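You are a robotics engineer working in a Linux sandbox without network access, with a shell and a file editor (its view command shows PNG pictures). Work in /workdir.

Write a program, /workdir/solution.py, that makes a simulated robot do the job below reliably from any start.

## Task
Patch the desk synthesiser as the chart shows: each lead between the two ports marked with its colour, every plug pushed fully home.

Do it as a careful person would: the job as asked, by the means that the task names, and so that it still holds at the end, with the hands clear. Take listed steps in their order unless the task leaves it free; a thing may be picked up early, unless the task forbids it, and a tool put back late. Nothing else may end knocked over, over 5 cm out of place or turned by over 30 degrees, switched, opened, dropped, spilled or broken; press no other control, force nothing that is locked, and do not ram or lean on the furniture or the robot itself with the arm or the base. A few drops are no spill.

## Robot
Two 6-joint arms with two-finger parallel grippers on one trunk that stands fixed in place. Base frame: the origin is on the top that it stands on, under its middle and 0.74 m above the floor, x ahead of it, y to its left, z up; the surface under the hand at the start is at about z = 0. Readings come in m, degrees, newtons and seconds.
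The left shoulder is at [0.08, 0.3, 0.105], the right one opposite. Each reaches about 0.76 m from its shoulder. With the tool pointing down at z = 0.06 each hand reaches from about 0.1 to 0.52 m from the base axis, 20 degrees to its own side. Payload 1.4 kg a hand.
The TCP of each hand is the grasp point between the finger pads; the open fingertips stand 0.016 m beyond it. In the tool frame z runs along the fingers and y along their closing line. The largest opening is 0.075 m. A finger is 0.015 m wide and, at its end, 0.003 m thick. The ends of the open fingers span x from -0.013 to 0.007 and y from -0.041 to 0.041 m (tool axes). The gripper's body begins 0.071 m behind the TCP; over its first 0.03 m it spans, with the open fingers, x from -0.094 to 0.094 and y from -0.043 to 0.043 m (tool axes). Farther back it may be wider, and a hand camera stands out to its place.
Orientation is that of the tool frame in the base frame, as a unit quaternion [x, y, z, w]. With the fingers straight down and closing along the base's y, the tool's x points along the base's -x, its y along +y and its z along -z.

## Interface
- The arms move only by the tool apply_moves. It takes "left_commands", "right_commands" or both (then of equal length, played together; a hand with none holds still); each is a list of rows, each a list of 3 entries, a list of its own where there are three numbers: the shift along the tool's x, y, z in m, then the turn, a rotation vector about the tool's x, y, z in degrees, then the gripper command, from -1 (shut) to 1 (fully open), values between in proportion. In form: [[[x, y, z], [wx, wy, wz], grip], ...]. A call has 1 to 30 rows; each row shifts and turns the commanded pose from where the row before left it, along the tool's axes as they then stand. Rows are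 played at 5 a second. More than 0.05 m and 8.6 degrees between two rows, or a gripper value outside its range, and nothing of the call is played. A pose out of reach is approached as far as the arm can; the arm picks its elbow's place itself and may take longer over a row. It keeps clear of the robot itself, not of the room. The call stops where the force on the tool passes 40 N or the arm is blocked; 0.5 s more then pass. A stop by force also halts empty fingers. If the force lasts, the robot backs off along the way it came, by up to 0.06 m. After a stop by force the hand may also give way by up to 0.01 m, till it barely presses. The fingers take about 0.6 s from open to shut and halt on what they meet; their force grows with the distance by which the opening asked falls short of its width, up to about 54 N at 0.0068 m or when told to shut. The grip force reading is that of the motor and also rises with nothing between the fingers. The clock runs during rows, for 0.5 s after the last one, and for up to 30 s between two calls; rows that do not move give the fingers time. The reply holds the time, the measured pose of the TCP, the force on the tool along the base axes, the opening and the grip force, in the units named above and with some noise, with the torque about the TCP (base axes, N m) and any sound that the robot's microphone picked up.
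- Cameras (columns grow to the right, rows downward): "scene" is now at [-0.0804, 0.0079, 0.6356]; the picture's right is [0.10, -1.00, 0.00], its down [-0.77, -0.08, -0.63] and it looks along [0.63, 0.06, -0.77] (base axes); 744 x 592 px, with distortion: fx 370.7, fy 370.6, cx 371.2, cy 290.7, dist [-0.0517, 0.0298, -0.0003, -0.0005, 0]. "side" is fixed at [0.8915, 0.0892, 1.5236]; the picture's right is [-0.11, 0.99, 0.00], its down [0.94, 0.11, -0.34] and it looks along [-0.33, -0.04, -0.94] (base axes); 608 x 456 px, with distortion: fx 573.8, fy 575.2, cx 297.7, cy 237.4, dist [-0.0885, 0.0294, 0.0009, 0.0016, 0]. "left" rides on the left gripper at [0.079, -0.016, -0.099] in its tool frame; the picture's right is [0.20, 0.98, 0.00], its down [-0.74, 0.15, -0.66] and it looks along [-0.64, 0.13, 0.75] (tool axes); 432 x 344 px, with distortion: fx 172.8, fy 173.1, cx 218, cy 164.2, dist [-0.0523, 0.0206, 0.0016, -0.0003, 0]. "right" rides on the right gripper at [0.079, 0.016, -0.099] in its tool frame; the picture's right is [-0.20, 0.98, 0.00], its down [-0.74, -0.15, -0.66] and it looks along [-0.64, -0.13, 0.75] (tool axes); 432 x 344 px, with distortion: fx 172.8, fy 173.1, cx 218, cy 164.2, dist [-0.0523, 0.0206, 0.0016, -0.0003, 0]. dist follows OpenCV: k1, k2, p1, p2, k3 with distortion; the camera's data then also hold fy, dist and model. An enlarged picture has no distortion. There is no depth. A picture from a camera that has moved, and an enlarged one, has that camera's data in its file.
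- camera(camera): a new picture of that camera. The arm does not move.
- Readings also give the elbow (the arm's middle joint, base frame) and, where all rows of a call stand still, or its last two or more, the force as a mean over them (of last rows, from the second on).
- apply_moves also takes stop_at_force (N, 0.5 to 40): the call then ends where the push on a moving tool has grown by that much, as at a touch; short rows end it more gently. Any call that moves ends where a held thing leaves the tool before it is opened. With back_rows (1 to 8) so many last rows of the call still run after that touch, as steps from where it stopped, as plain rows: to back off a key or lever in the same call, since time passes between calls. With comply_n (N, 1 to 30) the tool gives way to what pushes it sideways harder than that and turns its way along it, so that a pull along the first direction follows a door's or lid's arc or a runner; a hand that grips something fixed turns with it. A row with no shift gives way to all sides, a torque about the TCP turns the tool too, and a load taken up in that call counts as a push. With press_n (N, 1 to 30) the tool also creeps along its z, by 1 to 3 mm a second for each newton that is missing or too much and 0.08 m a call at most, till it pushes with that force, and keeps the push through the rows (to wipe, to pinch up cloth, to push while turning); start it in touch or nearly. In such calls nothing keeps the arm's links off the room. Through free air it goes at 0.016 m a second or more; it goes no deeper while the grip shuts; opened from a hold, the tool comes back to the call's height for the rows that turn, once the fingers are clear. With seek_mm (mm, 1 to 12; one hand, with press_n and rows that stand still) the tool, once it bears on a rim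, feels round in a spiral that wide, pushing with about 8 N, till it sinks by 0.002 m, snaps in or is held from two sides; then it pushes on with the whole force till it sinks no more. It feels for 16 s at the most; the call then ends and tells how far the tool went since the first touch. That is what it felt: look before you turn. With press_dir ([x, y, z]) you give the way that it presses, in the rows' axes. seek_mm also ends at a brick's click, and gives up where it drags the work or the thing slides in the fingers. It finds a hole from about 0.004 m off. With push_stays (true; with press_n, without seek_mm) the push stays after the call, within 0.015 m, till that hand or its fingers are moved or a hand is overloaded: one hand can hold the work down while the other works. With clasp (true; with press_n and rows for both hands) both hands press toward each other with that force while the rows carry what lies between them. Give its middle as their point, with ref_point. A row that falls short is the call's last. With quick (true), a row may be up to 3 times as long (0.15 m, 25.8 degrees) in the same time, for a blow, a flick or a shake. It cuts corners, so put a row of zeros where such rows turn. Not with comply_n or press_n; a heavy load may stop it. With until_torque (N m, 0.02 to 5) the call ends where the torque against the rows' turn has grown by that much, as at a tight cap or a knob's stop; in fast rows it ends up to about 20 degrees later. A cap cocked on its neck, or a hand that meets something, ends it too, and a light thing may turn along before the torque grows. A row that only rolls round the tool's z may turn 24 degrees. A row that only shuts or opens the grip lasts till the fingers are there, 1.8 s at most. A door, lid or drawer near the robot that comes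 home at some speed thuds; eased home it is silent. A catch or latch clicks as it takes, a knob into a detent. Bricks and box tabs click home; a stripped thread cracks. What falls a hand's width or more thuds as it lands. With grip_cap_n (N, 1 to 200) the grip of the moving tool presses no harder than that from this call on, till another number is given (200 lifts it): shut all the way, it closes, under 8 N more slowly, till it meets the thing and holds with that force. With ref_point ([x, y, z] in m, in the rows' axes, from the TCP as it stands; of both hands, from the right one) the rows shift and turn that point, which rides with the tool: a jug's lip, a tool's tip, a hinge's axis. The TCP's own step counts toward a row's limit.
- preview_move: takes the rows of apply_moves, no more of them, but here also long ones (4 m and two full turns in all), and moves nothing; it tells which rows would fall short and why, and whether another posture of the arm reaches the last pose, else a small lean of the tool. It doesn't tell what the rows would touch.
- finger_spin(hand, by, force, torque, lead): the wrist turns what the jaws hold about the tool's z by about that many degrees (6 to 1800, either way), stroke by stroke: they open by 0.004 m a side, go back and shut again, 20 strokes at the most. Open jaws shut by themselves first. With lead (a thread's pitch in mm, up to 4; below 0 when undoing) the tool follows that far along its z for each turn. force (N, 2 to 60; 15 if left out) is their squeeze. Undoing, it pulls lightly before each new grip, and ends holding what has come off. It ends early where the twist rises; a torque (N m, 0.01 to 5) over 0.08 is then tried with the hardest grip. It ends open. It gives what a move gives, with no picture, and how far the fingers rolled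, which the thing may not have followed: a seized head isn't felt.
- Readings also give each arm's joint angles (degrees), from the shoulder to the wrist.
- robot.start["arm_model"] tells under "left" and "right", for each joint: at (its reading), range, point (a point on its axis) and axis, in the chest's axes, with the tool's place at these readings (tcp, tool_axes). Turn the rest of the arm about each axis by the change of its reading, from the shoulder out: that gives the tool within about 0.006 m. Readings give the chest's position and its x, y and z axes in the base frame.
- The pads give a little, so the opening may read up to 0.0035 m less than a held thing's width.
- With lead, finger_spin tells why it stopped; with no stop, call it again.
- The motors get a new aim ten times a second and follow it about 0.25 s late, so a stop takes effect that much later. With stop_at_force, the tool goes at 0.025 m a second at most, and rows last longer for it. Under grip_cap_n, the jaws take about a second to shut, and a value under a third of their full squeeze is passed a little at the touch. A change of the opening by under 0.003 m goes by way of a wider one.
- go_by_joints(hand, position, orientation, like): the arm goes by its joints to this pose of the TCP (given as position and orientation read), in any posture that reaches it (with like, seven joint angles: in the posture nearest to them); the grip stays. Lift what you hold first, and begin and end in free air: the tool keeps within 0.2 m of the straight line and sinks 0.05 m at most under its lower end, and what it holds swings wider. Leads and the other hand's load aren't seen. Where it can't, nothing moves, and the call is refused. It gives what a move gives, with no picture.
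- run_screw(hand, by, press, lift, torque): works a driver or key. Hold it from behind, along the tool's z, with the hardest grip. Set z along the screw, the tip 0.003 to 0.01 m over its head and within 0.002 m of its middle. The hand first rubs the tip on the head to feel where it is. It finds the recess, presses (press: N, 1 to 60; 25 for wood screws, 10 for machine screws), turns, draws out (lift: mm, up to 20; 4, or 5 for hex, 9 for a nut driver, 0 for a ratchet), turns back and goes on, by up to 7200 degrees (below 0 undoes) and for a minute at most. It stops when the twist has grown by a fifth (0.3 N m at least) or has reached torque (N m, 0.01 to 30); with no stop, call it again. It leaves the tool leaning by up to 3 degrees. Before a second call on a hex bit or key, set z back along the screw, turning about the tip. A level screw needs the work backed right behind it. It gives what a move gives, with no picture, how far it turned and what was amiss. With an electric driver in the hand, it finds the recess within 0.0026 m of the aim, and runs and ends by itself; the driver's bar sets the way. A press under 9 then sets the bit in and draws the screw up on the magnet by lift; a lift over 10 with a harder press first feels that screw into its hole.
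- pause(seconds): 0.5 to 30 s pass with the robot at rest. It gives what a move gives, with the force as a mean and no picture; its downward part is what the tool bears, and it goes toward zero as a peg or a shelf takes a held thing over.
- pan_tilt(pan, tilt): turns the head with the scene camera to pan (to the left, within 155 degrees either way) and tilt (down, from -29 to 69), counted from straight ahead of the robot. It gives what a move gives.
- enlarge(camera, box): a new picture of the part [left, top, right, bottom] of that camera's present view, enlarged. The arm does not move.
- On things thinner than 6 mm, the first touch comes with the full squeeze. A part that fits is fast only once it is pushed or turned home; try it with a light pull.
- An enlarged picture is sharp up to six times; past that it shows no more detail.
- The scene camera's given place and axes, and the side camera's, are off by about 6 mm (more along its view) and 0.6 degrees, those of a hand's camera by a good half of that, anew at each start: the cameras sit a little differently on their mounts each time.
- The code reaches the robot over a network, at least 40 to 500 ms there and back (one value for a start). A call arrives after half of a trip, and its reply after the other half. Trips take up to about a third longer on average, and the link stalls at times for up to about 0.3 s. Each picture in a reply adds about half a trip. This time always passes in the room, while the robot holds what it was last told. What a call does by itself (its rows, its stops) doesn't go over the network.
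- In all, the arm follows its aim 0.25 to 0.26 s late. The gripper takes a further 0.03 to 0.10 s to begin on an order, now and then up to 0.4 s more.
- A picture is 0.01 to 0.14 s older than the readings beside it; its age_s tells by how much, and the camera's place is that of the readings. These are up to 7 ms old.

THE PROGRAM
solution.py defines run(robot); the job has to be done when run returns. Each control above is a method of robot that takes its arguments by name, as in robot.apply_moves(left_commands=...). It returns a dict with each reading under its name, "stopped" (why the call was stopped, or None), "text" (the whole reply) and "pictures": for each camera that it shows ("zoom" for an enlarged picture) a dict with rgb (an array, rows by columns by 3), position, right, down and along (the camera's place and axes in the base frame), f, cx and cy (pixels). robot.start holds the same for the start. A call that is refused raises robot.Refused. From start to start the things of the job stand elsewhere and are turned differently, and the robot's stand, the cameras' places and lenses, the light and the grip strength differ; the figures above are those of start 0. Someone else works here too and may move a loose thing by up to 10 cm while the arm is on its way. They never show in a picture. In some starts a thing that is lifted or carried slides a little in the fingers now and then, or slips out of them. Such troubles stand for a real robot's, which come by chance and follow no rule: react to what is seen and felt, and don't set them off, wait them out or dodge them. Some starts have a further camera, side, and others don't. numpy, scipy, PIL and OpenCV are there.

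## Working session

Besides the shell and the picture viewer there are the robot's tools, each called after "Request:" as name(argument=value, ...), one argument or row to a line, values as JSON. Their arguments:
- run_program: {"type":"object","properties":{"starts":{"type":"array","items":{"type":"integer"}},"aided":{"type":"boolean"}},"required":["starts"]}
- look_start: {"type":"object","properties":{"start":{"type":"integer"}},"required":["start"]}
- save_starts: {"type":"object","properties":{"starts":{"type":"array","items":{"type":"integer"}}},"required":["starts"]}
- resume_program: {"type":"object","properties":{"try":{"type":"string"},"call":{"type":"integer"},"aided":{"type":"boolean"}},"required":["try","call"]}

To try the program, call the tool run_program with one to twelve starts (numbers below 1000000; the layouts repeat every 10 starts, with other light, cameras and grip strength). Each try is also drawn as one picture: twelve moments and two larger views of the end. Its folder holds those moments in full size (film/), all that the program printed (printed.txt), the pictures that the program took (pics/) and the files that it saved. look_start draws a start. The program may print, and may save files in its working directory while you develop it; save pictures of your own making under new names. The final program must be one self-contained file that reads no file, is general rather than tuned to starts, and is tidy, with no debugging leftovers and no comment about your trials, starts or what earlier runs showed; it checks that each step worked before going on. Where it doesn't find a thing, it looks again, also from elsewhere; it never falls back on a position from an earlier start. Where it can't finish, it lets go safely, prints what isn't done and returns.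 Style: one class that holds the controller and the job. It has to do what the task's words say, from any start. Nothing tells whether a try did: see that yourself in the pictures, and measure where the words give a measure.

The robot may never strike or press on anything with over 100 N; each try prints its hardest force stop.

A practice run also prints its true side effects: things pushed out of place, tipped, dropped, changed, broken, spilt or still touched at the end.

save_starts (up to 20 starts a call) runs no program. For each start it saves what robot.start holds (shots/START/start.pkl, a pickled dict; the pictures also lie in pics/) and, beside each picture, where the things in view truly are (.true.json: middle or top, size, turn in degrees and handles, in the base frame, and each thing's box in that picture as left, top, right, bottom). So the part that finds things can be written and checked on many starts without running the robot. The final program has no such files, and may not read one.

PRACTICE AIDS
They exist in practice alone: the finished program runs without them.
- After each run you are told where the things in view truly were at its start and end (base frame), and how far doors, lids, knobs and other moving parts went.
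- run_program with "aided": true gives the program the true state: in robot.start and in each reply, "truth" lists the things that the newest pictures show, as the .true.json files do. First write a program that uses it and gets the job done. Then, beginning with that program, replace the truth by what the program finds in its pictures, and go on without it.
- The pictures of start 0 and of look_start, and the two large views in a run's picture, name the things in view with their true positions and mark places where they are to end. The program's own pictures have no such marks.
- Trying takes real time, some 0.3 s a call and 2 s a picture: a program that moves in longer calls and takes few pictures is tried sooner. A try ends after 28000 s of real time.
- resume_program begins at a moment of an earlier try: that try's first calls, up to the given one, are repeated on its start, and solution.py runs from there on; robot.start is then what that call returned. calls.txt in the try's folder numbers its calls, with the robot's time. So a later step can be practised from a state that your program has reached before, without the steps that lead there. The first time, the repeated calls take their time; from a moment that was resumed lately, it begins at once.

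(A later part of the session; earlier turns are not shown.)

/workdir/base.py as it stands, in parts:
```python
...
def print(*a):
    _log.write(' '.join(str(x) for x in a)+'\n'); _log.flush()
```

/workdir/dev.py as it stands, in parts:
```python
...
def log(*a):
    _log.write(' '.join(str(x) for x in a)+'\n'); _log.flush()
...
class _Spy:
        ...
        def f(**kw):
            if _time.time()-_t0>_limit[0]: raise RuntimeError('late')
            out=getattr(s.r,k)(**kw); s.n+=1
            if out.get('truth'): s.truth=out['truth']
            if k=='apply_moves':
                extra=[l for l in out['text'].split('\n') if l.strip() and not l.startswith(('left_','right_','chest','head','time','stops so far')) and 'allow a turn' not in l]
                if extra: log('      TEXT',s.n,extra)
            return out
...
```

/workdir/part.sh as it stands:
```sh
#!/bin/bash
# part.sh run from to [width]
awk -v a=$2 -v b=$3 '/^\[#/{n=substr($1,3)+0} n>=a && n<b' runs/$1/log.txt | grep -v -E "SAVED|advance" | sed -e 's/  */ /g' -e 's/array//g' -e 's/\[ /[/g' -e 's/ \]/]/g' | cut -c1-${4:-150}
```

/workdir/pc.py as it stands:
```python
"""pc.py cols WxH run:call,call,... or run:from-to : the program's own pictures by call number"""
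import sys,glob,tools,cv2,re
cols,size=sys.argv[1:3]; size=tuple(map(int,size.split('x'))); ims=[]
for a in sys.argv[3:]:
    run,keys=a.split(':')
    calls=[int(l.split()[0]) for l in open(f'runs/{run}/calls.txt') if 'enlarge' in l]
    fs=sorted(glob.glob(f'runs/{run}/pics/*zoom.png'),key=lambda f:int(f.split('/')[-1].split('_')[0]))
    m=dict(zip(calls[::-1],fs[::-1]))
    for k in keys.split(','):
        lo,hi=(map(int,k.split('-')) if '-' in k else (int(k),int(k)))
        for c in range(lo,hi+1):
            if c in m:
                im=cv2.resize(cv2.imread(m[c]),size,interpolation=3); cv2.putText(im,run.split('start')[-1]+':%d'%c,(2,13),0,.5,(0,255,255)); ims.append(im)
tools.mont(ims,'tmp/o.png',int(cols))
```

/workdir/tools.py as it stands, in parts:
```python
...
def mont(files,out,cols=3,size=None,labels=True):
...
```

View /workdir/tmp/o.png

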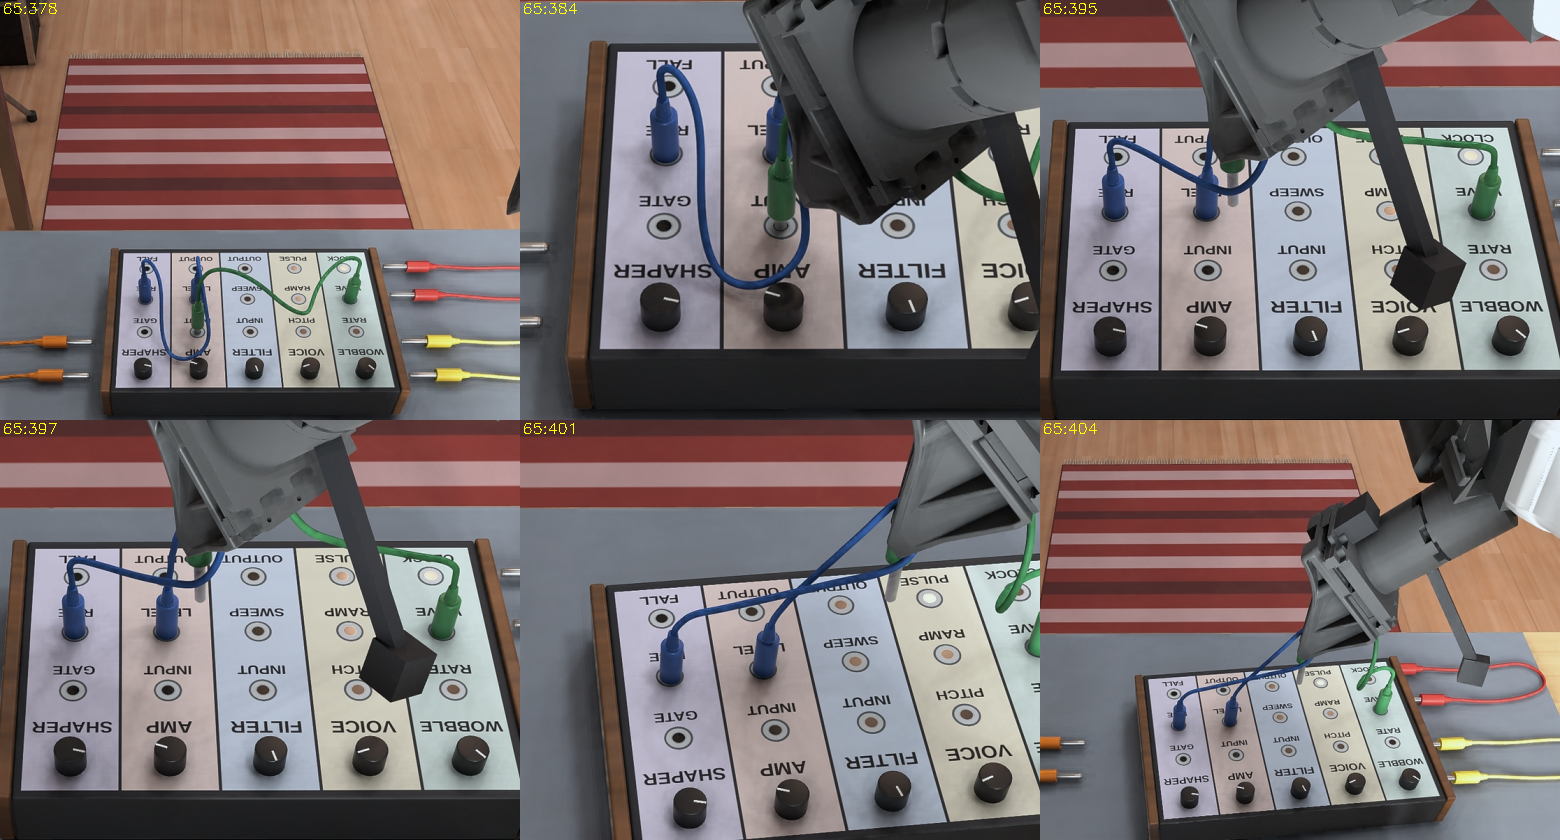

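```bash
cd /workdir; ./part.sh 037_start67 791 853 170 | grep -v -E "steer|reg "; ./part.sh 037_start67 1030 1075 170 | grep -E "gauge|seek|take|hang"
```

```text
[#791 t1131 r2616] enter right 7
 glide 792 r z 229 lag [0.4 -2.5 -0.3 0. -0.3 0.4] F [2.1, -0.3, 0.3] held
 glide 794 r z 101 lag [0.3 -2.7 0.8 -0.7 0.2 0.3] F [4.6, 3.0, 1.2] held
 fit [795, 796] c [0.4404 0.0142 0.0884] ax [-0.03 -0.04 -1.] tilt 3 dr [-0.5 0.2 -0.1] sc 0.22 0.13 [([0.452, 0.013, 0.089], 3)]
 held [-8. 0.5 8.9] slant 45.9 skew 0.4 ('miss', ([3. , -5. , -0.6])) q [32. 25. 72. 45. 26. -31.]
 fit [800, 801] c [0.4376 0.0179 0.086] ax [-0.03 -0. -1.] tilt 2 dr [-0.1 0. 0.] sc 0.23 0.17 [([0.45, 0.017, 0.089], 2)]
 held [-6.2 0.3 9.8] slant 45.9 skew 1.3 ('miss', ([0.2, -0.2, -3.])) q [33. 24. 75. 41. 26. -30.]
 dip True
[#805 t1146 r2669] push right [0.4351 0.0185 0.0564]
 bear 806 1 tip [437.1 21.6 -12.6] F [-4.6, -1.5, 1.3]
 bear 807 2 tip [438. 19.9 -15.8] F [0.3, 0.4, 5.3]
 bear 808 3.5 tip [437.9 19.4 -21.2] F [-1.9, -1.2, 5.8]
 bear 809 5 tip [437.4 19.8 -23.1] F [0.8, 0.6, 9.6]
 bear 810 7 tip [437.2 19.2 -24.3] F [-0.2, -1.1, 11.9]
 bear 811 9 tip [436.4 19.6 -31.5] F [2.0, 1.8, 9.2]
 bear 812 11 tip [435.9 18.1 -33.5] F [1.0, 0.4, 14.6]
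 bear 813 13 tip [434.7 18.2 -34.7] F [0.4, 0.0, 15.5]
 bear 814 15 tip [434.6 17.3 -35.3] F [-1.6, 0.0, 17.1]
 bear 815 17 tip [434.2 17.4 -35.9] F [-1.4, -0.3, 17.3]
 bear 816 19 tip [432.3 16.9 -38.1] F [-2.6, -0.4, 19.7]
 TEXT 817 ['stopped in row 1 (right hand): the arm was blocked (hand on something outside); the commanded pose is now the measured one']
 bear 818 21 tip [435.7 23.3 -30.2] F [1.9, -0.8, 2.3]
 bear 819 0 tip [436.2 23.4 -29.4] F [0.7, -1.3, -0.3]
[#819 t1160 r2731] regrip right
 fingers 820 (0.022,) 0.0219 0.1
 glide 821 r z 75 lag [0.4 0.4 -1.2 0.1 0.4 0.1] F [-3.4, -3.1, -3.1] free
 fingers 825 (0,) 0.0131 45.6
[#825 t1167 r2761] push right [0.4351 0.0185 0.0564]
 bear 826 1 tip [435.9 18.5 -28.8] F [4.1, 2.4, 2.9]
 bear 827 2 tip [436.9 16.9 -28.9] F [1.6, 1.1, 2.0]
 bear 828 3.5 tip [436.6 16.8 -29.4] F [-0.2, -0.5, 2.7]
 bear 829 5 tip [435.5 18. -29.7] F [2.4, 0.9, 5.5]
 bear 830 7 tip [435.9 16.7 -30.6] F [-1.7, -0.9, 5.5]
 bear 831 9 tip [435.9 16.3 -31.] F [1.9, 1.5, 9.7]
 TEXT 832 ['heard: snap']
 bear 832 11 tip [435.3 15.4 -33.] F [2.9, 1.9, 10.5]
 bear 833 13 tip [433.3 16.5 -33.7] F [2.2, 1.8, 12.1]
 bear 834 15 tip [434.4 13.9 -34.5] F [-0.3, 0.5, 12.7]
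 bear 835 0 tip [434.8 19.6 -30.7] F [-3.8, -2.4, 0.1]
[#835 t1178 r2808] let_go right
 fingers 836 (np.float64(0.024),) 0.0235 0.0
 glide 837 r z 92 lag [0.1 -2. -1.8 0.2 0.6 0.3] F [-0.6, -0.3, -7.5] free
[#837 t1181 r2823] rise right
 glide 838 r z 98 lag [0. -2.2 -1.6 -0.6 1.6 0.8] F [-6.1, -4.1, -10.4] free
 TEXT 840 ['heard: pop']
 glide 840 r z 141 lag [0.2 -1.5 -1. -1.5 1.7 0.5] F [-0.9, -0.9, -4.2] free
 glide 842 r z 198 lag [0.2 0.7 -0.8 0.4 0.3 0.2] F [-8.1, -5.1, -5.2] free
 glide 844 r z 234 lag [0.1 0.2 0.1 -0.2 0.3 0.2] F [-5.9, -4.3, -4.5] free
 glide 846 r z 274 lag [0.1 -0.6 0.7 -0.6 0.2 0.1] F [6.0, 3.6, 4.3] free
 glide 848 r z 311 lag [-0.4 -0.8 0.9 -0.4 0.9 -0.5] F [3.7, 3.0, 3.6] free
 travel 849 right [0. -12. 82. 70. 0. 0.] span 0.000 open 0.0235
 gauge 851 white 7 True h 0.5 sc 0.28 [([0.451, 0.02, 0.059], 0)]
[#851 t1194 r2873] insert left
 fit [852] c [0.436 0.1359 0.2333] ax [-0.02 0.01 -1.] tilt 1 dr [0. -0. -0.] sc 0.17 0.73 [([0.45, 0.141, 0.235], 1)]
 held [2. 0.1 11.7] slant 60.4 skew -0.0 q [-4. 17. 54. 85. -59. 63.]
[#1050 t1420 r3350] take green@[0.4364 -0.098 0.055] ax [-0. -0. -1.] port 1
[#1071 t1453 r3386] hang right [0.385 0.0094 0.25]
 seek [1076, 1077] True [18. 48. 25.] [0.13 0.28 -0.95] [([0.422, 0.047, 0.274], 16)]
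 hanging [1079, 1080] c [0.4055 0.0368 0.2747] ax [0.12 0.23 -0.97] tilt 15 dr [0.8 -0.1 2.8] sc 0.49 0.72 [([0.418, 0.033, 0.275], 14)] off [3. 65. -4.]
 hanging [1082, 1083] c [0.3998 0.049 0.2794] ax [0.12 0.27 -0.96] tilt 17 dr [-1.3 0.1 -4.] sc 0.60 0.63 [([0.422, 0.051, 0.275], 17)] off [-5. 52. -7.]
 hanging [1085, 1086] c [0.4022 0.0507 0.274] ax [0.11 0.27 -0.96] tilt 17 dr [0.2 -1.4 1.2] sc 0.62 0.76 [([0.416, 0.053, 0.274], 17)] off [-1. 50. -7.]
 hanging [1088, 1089] c [0.4017 0.0509 0.2743] ax [0.11 0.27 -0.96] tilt 17 dr [0.7 -1.3 0.9] sc 0.62 0.76 [([0.416, 0.053, 0.274], 17)] off [-1. 50. -7.]
 hanging [1093, 1094] c [0.3987 0.0378 0.278] ax [0.02 0.27 -0.96] tilt 15 dr [-2. 0.8 -1.1] sc 0.49 0.56 [([0.416, 0.039, 0.276], 16)] off [-11. 8. 11.]
 hanging [1096, 1097] c [0.3969 0.0407 0.2754] ax [0.06 0.27 -0.96] tilt 16 dr [1.3 -1.5 2.1] sc 0.58 0.73 [([0.411, 0.043, 0.276], 17)] off [-9. 5. 11.]
 hanging [1100, 1101] c [0.3979 0.0357 0.2825] ax [-0.01 0.28 -0.96] tilt 16 dr [-0.9 -0.8 -0.6] sc 0.59 0.72 [([0.412, 0.038, 0.28], 16)] off [0. 1. 11.]
 hanging [1104, 1105] c [0.407 0.0423 0.2857] ax [-0.01 0.27 -0.96] tilt 16 dr [0.5 -0.1 1.1] sc 0.26 0.67 [([0.418, 0.034, 0.281], 16)] off [10. -10. 13.]
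 hanging [1107, 1108] c [0.4053 0.032 0.2813] ax [-0.02 0.27 -0.96] tilt 16 dr [1.9 -0.6 2.5] sc 0.52 0.78 [([0.42, 0.034, 0.282], 16)] off [10. -0. 10.]
 hanging [1110, 1111] c [0.4054 0.0321 0.2813] ax [-0.02 0.27 -0.96] tilt 16 dr [1.7 -0.6 2.5] sc 0.55 0.78 [([0.42, 0.034, 0.282], 16)] off [10. -0. 10.]
 hanging [1114, 1115] c [0.4148 0.0292 0.2892] ax [-0.08 0.26 -0.96] tilt 16 dr [0.3 1.1 1.6] sc 0.52 0.74 [([0.427, 0.031, 0.289], 15)] off [9. 0. 11.]
 hanging [1118, 1119] c [0.4284 0.0293 0.2985] ax [-0.12 0.25 -0.96] tilt 16 dr [1.8 1.2 1.7] sc 0.34 0.77 [([0.445, 0.032, 0.298], 15)] off [13. -4. 13.]
 hanging [1121, 1122] c [0.4322 0.0308 0.3011] ax [-0.11 0.24 -0.96] tilt 15 dr [-0.6 0.2 -0.6] sc 0.36 0.74 [([0.443, 0.032, 0.298], 15)] off [15. -6. 13.]
 hanging [1125, 1126] c [0.4303 0.0294 0.2819] ax [-0.06 0.27 -0.96] tilt 16 dr [0.7 2.4 0.9] sc 0.25 0.54 [([0.443, 0.033, 0.281], 17)] off [10. 6. 1.]
 hanging [1129, 1130] c [0.4323 0.0372 0.2751] ax [0. 0.28 -0.96] tilt 16 dr [1.3 -0.6 1.4] sc 0.36 0.69 [([0.453, 0.037, 0.275], 18)] off [3. -11. 1.]
 hanging [1133, 1134] c [0.4207 0.0482 0.2796] ax [0.1 0.29 -0.95] tilt 18 dr [1.7 -0.6 2.7] sc 0.37 0.78 [([0.435, 0.049, 0.28], 20)] off [-15. -13. 14.]
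```

```bash
cd /workdir; ls runs/037_start67/snaps | sed -n '28,60p' | tr '\n' ' '; python3 pc.py 4 400x330 037_start67:795,799,807,838-850
```

```text
0763_enter.jpg 0805_enter.jpg 0850_let_go.jpg 0877_enter.jpg 0902_let_go.jpg 0940_catch.jpg 0963_enter.jpg 0989_let_go.jpg 1008_enter.jpg 1034_let_go.jpg 1137_setback.jpg 1140_let_go.jpg 1198_setback.jpg 1201_let_go.jpg 1259_setback.jpg 1262_let_go.jpg 1320_setback.jpg 1323_let_go.jpg 1351_enter.jpg 1380_let_go.jpg 1464_setback.jpg 1467_let_go.jpg 
```

View /workdir/tmp/o.png

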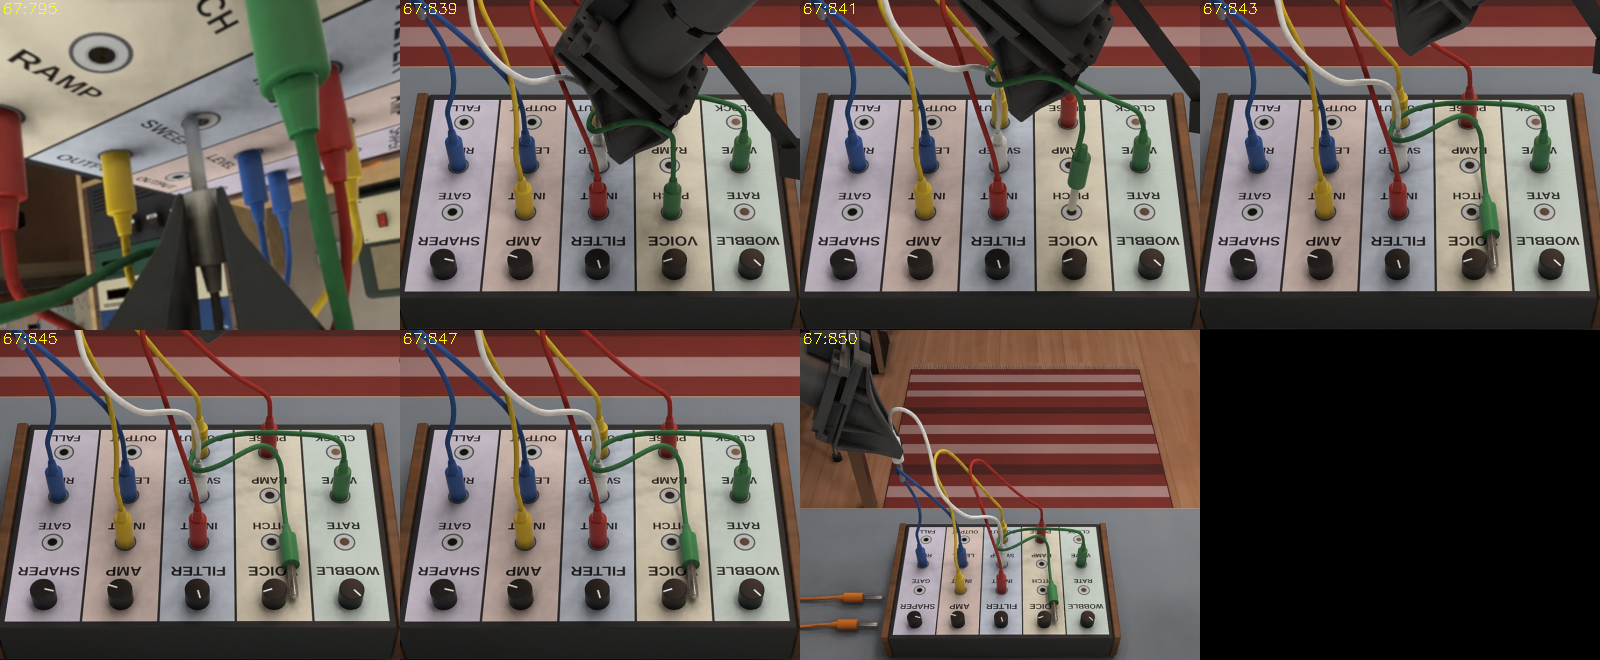

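```bash
cd /workdir; python3 pc.py 4 400x330 037_start67:1076,1077,1089,1094,1101,1119,1137,1140; ls runs/037_start67/film runs/037_start67
```

```text
runs/037_start67:
calls.txt
film
film.png
fits
log.txt
pics
printed.txt
snaps
solution.py
state_1049.pkl
state_1071.pkl
state_1140.pkl
state_1201.pkl
state_1262.pkl
state_1323.pkl
state_135.pkl
state_1381.pkl
state_1403.pkl
state_1467.pkl
state_171.pkl
state_214.pkl
state_230.pkl
state_253.pkl
state_302.pkl
state_346.pkl
state_360.pkl
state_387.pkl
state_40.pkl
state_425.pkl
state_480.pkl
state_523.pkl
state_539.pkl
state_56.pkl
state_566.pkl
state_615.pkl
state_654.pkl
state_672.pkl
state_695.pkl
state_701.pkl
state_725.pkl
state_744.pkl
state_786.pkl
state_84.pkl
state_851.pkl
state_903.pkl
state_918.pkl
state_942.pkl
state_990.pkl
state_prep.pkl

runs/037_start67/film:
00_0s.png
01_59s.png
02_120s.png
03_214s.png
04_327s.png
05_518s.png
06_808s.png
07_994s.png
08_1224s.png
09_1514s.png
10_1863s.png
11_2236s.png
```

View /workdir/tmp/o.png

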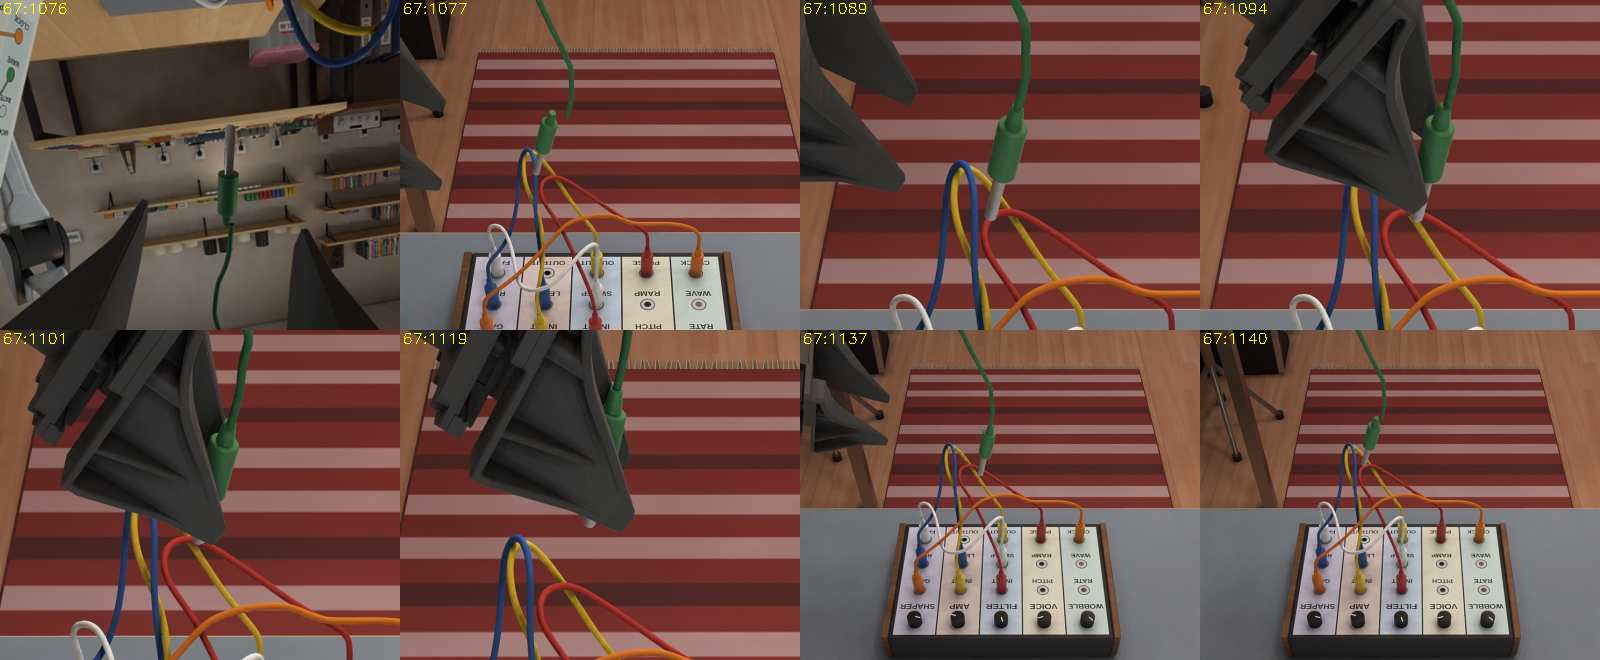

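```bash
cd /workdir; cat > k7.py <<'E'
import re,glob,numpy as np
np.set_printoptions(precision=1,suppress=True,linewidth=200)
allr=[]
for d in sorted(glob.glob('runs/03[57]_start*')):
    rows=[];ctx=''
    for l in open(d+'/log.txt'):
        if l.startswith('[#') and 'SAVED' not in l and 'advance' not in l: ctx=l.split()[3]
        m=re.match(r'\s+glide (\d+) (\w) z (\d+) lag \[(.*?)\] F \[(.*?)\] (\w+)',l)
        if m: rows.append((int(m[1]),m[2],int(m[3]),np.array(m[4].split(),float),np.array(m[5].split(','),float),m[6],ctx))
    for h in 'lr':
        L=np.array([r[3] for r in rows if r[1]==h])
        if not len(L): continue
        p=np.percentile(abs(L),90,axis=0)
        if '037' in d: print(d[5:],h,len(L),'p90',p,'max',abs(L).max(0))
        for r in rows:
            if r[1]==h:
                ex=np.maximum(abs(r[3])-1.25*p,0)
                allr.append((ex.sum(),d[5:],r))
allr.sort(key=lambda x:-x[0])
print(len(allr))
for e,d,r in sorted([a for a in allr if a[0]>0.7 and not (a[1]=='037_start65' and a[2][0]>405)],key=lambda a:(a[1],a[2][0])): print('%.1f'%e,d,*r)
E
python3 k7.py
```

```text
037_start59 l 68 p90 [0.4 0.9 1.2 0.9 0.6 0.5] max [0.5 1.3 1.7 2.1 0.8 1.5]
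037_start59 r 75 p90 [0.4 1.3 2.2 1.7 1.  0.8] max [0.5 1.5 3.5 2.5 1.5 1.2]
037_start60 l 71 p90 [0.5 1.1 0.9 1.1 0.8 0.7] max [1.1 1.4 1.6 1.5 1.4 1.4]
037_start60 r 82 p90 [0.5 1.9 1.1 0.9 1.6 0.4] max [0.8 2.5 3.1 2.3 2.1 0.7]
037_start62 l 66 p90 [0.4 1.1 0.9 0.6 0.7 0.4] max [0.7 1.4 1.6 1.1 0.8 0.9]
037_start62 r 102 p90 [0.3 1.2 1.7 0.9 1.1 0.4] max [0.5 1.8 3.2 1.7 1.4 0.6]
037_start63 l 81 p90 [0.3 1.  1.1 0.8 0.8 0.5] max [0.5 1.6 1.6 1.8 1.1 1.1]
037_start63 r 76 p90 [0.4 1.1 1.9 0.9 1.  0.9] max [0.6 1.7 3.8 1.6 1.5 1.1]
037_start64 l 69 p90 [0.3 0.8 0.9 0.9 0.6 0.6] max [0.3 1.  1.3 1.3 0.8 1. ]
037_start64 r 80 p90 [0.3 1.6 1.5 1.  1.5 0.4] max [0.6 1.8 2.5 2.1 2.  1.4]
037_start65 l 43 p90 [0.2 1.  1.2 1.1 0.6 0.5] max [0.5 1.2 1.9 1.4 0.7 0.7]
037_start65 r 79 p90 [0.9 1.  1.6 1.6 1.9 0.8] max [2.7 4.1 2.8 4.6 5.7 1.5]
037_start66 l 66 p90 [0.3 0.9 0.9 0.8 0.9 0.4] max [0.7 1.4 1.6 1.2 1.6 1.2]
037_start66 r 115 p90 [0.3 0.9 1.3 0.8 0.7 0.3] max [0.4 1.5 2.  1.4 1.2 0.6]
037_start67 l 88 p90 [0.4 1.5 3.4 3.6 0.8 0.7] max [0.6 2.2 4.4 4.6 1.1 1.4]
037_start67 r 99 p90 [0.4 2.2 1.1 0.8 1.  0.4] max [0.5 3.  1.9 1.5 1.7 0.8]
037_start69 l 66 p90 [0.4 0.7 1.  0.9 0.5 0.5] max [0.5 1.  2.  1.2 0.7 0.7]
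037_start69 r 83 p90 [0.3 2.  1.6 1.6 1.6 0.5] max [0.5 2.7 3.  2.8 1.9 0.7]
037_start71 l 103 p90 [0.3 0.8 1.  0.8 0.6 0.5] max [0.5 1.3 2.1 1.3 1.  0.9]
037_start71 r 69 p90 [0.4 1.7 1.1 1.4 1.1 0.7] max [0.5 2.7 2.1 2.5 1.8 0.9]
037_start75 l 111 p90 [0.3 1.2 1.9 1.2 0.6 0.5] max [0.6 1.9 2.6 2.  1.  0.6]
037_start75 r 83 p90 [0.5 1.1 1.6 0.7 1.1 0.5] max [0.7 1.6 2.4 1.2 1.5 0.8]
037_start78 l 66 p90 [0.4 1.  0.9 1.  0.6 0.6] max [0.5 2.  2.  1.7 0.9 0.8]
037_start78 r 96 p90 [0.4 1.2 1.6 1.2 0.6 0.6] max [0.7 1.6 2.8 1.7 1.  1.1]
3797
1.5 035_start30 196 l 207 [-0.1 -2.   2.3 -1.  -0.5  0.1] [ 5.1 -1.5  2.5] held enter
0.9 035_start30 228 l 208 [-0.1 -2.   1.6 -1.2 -0.2 -0. ] [-0.5 -0.6 -2.1] free rise
1.1 035_start30 587 l 126 [ 0.3  1.3  0.7 -2.5 -0.7 -0.2] [ 1.3 -3.9  1.5] held enter
0.9 035_start30 868 r 177 [ 0.1  1.5 -2.5  1.4 -0.1  0.2] [-6.6 -0.8 -4.5] held rise
1.2 035_start30 879 r 256 [-0.3  1.6 -2.7  1.4  1.2 -0.1] [-8.1 -2.7 -7.4] held enter
0.8 035_start30 1085 r 159 [ 0.2  0.3  0.1 -1.7  0.5  0.9] [-2.8 -0.5 -0.3] held enter
1.1 035_start31 173 l 206 [-0.1  1.6 -2.6  1.3  0.2 -0.2] [-7.   6.  -6.9] held rise
1.5 035_start31 1116 r 270 [-0.1 -2.9  1.6 -1.9 -0.1  1.1] [ 7.8 -0.9  4.9] free rise
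0.7 035_start32 763 r 258 [ 0.3  0.4 -2.6  1.2  0.6  0.2] [-8.  -1.8 -4.9] free catch
0.9 035_start32 869 r 177 [ 0.3 -0.5 -2.5  1.8  1.   0.2] [-1.8 -2.6 -2.9] free rise
1.2 035_start32 871 r 218 [ 0.4  0.3 -2.8  1.8  0.8  0.4] [-7.8 -3.6 -6.1] free rise
2.5 035_start32 873 r 252 [ 0.3  0.6 -3.6  2.3  1.2  0.3] [-5.9 -3.5 -5.9] free rise
0.8 035_start33 590 l 273 [ 0.2 -1.2  1.6 -1.2 -0.4  0. ] [-4.1  2.3 -4.1] free rise
0.7 035_start33 736 r 242 [-0.6 -3.1  2.  -2.   2.1  0.6] [6.8 2.  2.9] free rise
0.9 035_start34 145 r 264 [-0.2 -2.1  1.6 -1.2  0.6  0.1] [ 0.8  0.9 -0.7] free rise
1.3 035_start34 674 l 299 [ 1.2  0.5 -0.6  0.9 -1.4  1.4] [4.8 0.8 2. ] free rise
1.6 035_start35 1040 l 266 [-0.1 -1.9  2.  -2.  -0.2 -0.6] [-1.7 -0.4 -2.6] free rise
1.1 035_start36 687 r 238 [ 0.1 -1.8  1.1 -1.8 -0.1  0.7] [ 3.6 -1.1  3. ] held enter
0.8 035_start36 970 l 198 [ 0.7  0.  -1.6  1.6 -0.4  1. ] [-0.4 -0.3 -1.4] free rise
0.8 035_start36 974 l 270 [ 0.6  1.3 -2.2  1.5 -0.3  0.6] [-3.6 -0.5 -2.9] free rise
0.9 035_start36 1003 l 272 [ 0.1  1.6 -2.4  0.9  0.7  0.3] [-2.2  1.3 -0.1] free catch
0.9 035_start36 1141 r 170 [ 0.4  0.9 -2.2  1.3  0.6  0.2] [-7.7 -0.6 -5. ] free rise
0.9 035_start37 388 r 248 [ 0.2 -1.6  1.8 -1.7  0.3  0.5] [-3.  -2.1 -3.4] held enter
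1.4 035_start37 964 r 128 [ 0.   0.1  1.5 -2.1  0.8  1.2] [0.  0.  1.8] held enter
0.7 035_start38 745 l 238 [ 0.   0.1 -1.4  1.5 -0.6  0.2] [-4.2 -0.8 -2.6] free rise
1.0 035_start38 997 r 245 [ 0.5 -1.8  1.9 -1.4  0.1  0.4] [-9.4 -3.2 -7.1] held enter
1.0 035_start38 1044 r 279 [-0.1 -2.6  1.7 -0.8  1.3 -0.3] [-3.7  1.  -4.7] free rise
1.1 035_start40 561 l 255 [-0.1 -0.8  1.2 -1.9  0.2 -0.9] [4.7 0.8 3.1] held enter
0.8 035_start40 563 l 132 [-0.   0.9  0.7 -1.9  0.  -0.8] [2.4 1.1 1.7] held enter
1.2 035_start40 736 r 264 [-0.4 -2.6  2.8 -2.2  1.2  0.6] [4.4 1.1 2.8] free rise
1.8 035_start40 961 r 229 [-0.2 -3.1  2.9 -2.2  0.8  0.1] [6.4 3.  4.5] free rise
0.9 035_start40 965 r 289 [-0.3 -3.   2.5 -1.2  0.6 -0.2] [-0.5  0.8 -1.7] free rise
0.9 035_start40 1142 r 271 [-0.6 -1.6  2.8 -1.9  1.3  0.2] [-7.8  1.5 -5.9] free rise
1.4 035_start45 569 r 275 [-0.3  1.8 -2.7  1.2  0.2  0. ] [-8.7 -2.2 -6.2] free rise
1.9 037_start59 604 l 256 [-0.1 -0.8  1.  -2.1 -0.8 -1.5] [4.9 1.7 0.9] free catch
1.1 037_start59 821 r 283 [ 0.1 -0.1 -3.5  2.5  1.1 -0.8] [-2.2 -0.5 -3.1] free rise
2.9 037_start60 776 r 245 [ 0.2 -1.9  3.1 -2.3  1.6  0.1] [6.9 1.2 4. ] held enter
0.9 037_start60 998 l 245 [ 0.5  0.8 -1.6  0.4 -1.4  0.4] [-5.7 -1.4  0. ] held enter
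1.3 037_start60 1210 l 296 [ 1.1 -0.3 -0.4  0.9 -1.3  1.4] [-0.2 -0.3 -0.2] free rise
2.0 037_start62 898 r 174 [ 0.2  1.8 -3.2  1.7  0.1 -0.1] [-6.6 -1.6 -3.8] held rise
1.2 037_start62 957 r 214 [ 0.   1.6 -2.8  1.5  0.5 -0.4] [-9.4 -4.9 -6.9] free rise
0.8 037_start63 136 l 129 [ 0.3  0.5  1.2 -1.8 -0.7 -0.4] [-0.1 -0.2  0.3] held enter
0.9 037_start63 933 r 252 [ 0.2  1.7 -3.   0.3 -0.   0.8] [-4.3 -3.1 -3.8] held enter
1.9 037_start63 972 r 264 [-0.4  1.1 -3.8  1.6  0.9  0.4] [-4.5 -1.9 -4.7] free rise
1.0 037_start64 507 r 199 [ 0.1  0.7 -2.3  1.8  0.2  0.1] [-6.3 -3.6 -2.9] free rise
1.8 037_start64 794 r 117 [ 0.1 -0.3  0.8 -2.1  1.2  1.4] [0.3 0.3 2. ] held enter
1.2 037_start64 1051 r 264 [-0.5  0.6 -2.5  1.6  2.  -0.3] [-3.4  0.5 -4. ] free rise
6.0 037_start65 405 r 137 [-2.7 -1.   0.8  3.2 -5.7 -0.7] [ 5.6 10.5 -0.3] held MOVED
0.7 037_start66 655 r 293 [-0.2 -0.1 -1.9  1.4  0.5 -0.4] [-1.   0.3 -2.8] free rise
1.5 037_start66 709 l 292 [ 0.7 -0.6 -0.1  0.7 -1.6  1.2] [-1.2 -0.4 -1.2] free rise
0.8 037_start66 748 l 266 [-0.1  0.6 -1.6  1.2 -0.1  0.5] [-4.5  1.2 -5.4] free catch
0.8 037_start66 982 r 247 [-0.1  0.  -2.   1.3  1.  -0.1] [-1.7  1.1 -3.8] held rise
0.8 037_start67 838 r 98 [ 0.  -2.2 -1.6 -0.6  1.6  0.8] [ -6.1  -4.1 -10.4] free rise
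0.9 037_start67 840 r 141 [ 0.2 -1.5 -1.  -1.5  1.7  0.5] [-0.9 -0.9 -4.2] free rise
1.2 037_start69 518 r 297 [-0.3 -2.7  3.  -1.7  0.8 -0.3] [0.2 0.5 0.2] free rise
0.9 037_start69 896 l 201 [ 0.2  0.4 -2.   1.2 -0.5  0.2] [ 4.2 -0.2  1.1] free rise
0.9 037_start69 997 r 124 [-0.1 -0.3  1.7 -2.8  1.2  0.7] [0.2 0.9 1.6] held enter
2.0 037_start71 746 r 258 [-0.1 -2.7  2.1 -2.5  0.5  0.9] [-3.8 -0.3 -4.1] free rise
1.4 037_start71 957 l 206 [ 0.   1.3 -2.1  1.2 -0.5  0.4] [-2.7  0.8 -2.4] held enter
0.9 037_start71 1139 r 256 [-0.3 -2.5  1.3 -2.2  0.9  0.9] [-4.7  0.8 -4.6] free rise
0.7 037_start75 155 r 276 [ 0.   1.5 -2.3  1.2  0.3  0. ] [-7.2 -2.4 -7.2] free rise
0.8 037_start75 355 l 254 [ 0.3 -0.3 -1.7 -2.  -1.   0.1] [ -8.2   8.4 -10.3] free rise
0.7 037_start75 1061 r 233 [-0.4  0.4 -2.4  1.2  1.   0. ] [-3.8  1.5 -3.5] free rise
1.7 037_start78 627 l 293 [ 0.2 -2.   2.  -0.8 -0.9  0.6] [ 4.2 -1.2  3.1] free rise
1.1 037_start78 802 r 231 [-0.3  1.  -2.8  1.7  0.4 -0.1] [-6.2 -0.9 -4.8] free rise
```

```bash
cd /workdir; cat > k8.py <<'E'
import re,glob,cv2,tools,sys
ims=[]
for d in sorted(glob.glob('runs/03[57]_start*')):
    n=None
    for l in open(d+'/log.txt'):
        m=re.match(r'\[#(\d+).* advance '+sys.argv[1],l)
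        if m: n=int(m[1]);break
    if n is None: continue
    fs=[f for f in sorted(glob.glob(d+'/snaps/*let_go*')) if int(f.split('/')[-1][:4])<=n]
    im=cv2.imread(fs[-1]); h,w=im.shape[:2]
    im=cv2.resize(im[int(h*.36):,int(w*.12):int(w*.88)],(320,214),interpolation=3); cv2.putText(im,d.split('start')[-1],(2,13),0,.5,(0,255,255)); ims.append(im)
tools.mont(ims,'tmp/o.png',5)
E
python3 k8.py yellow
```

```text
(no output)
```

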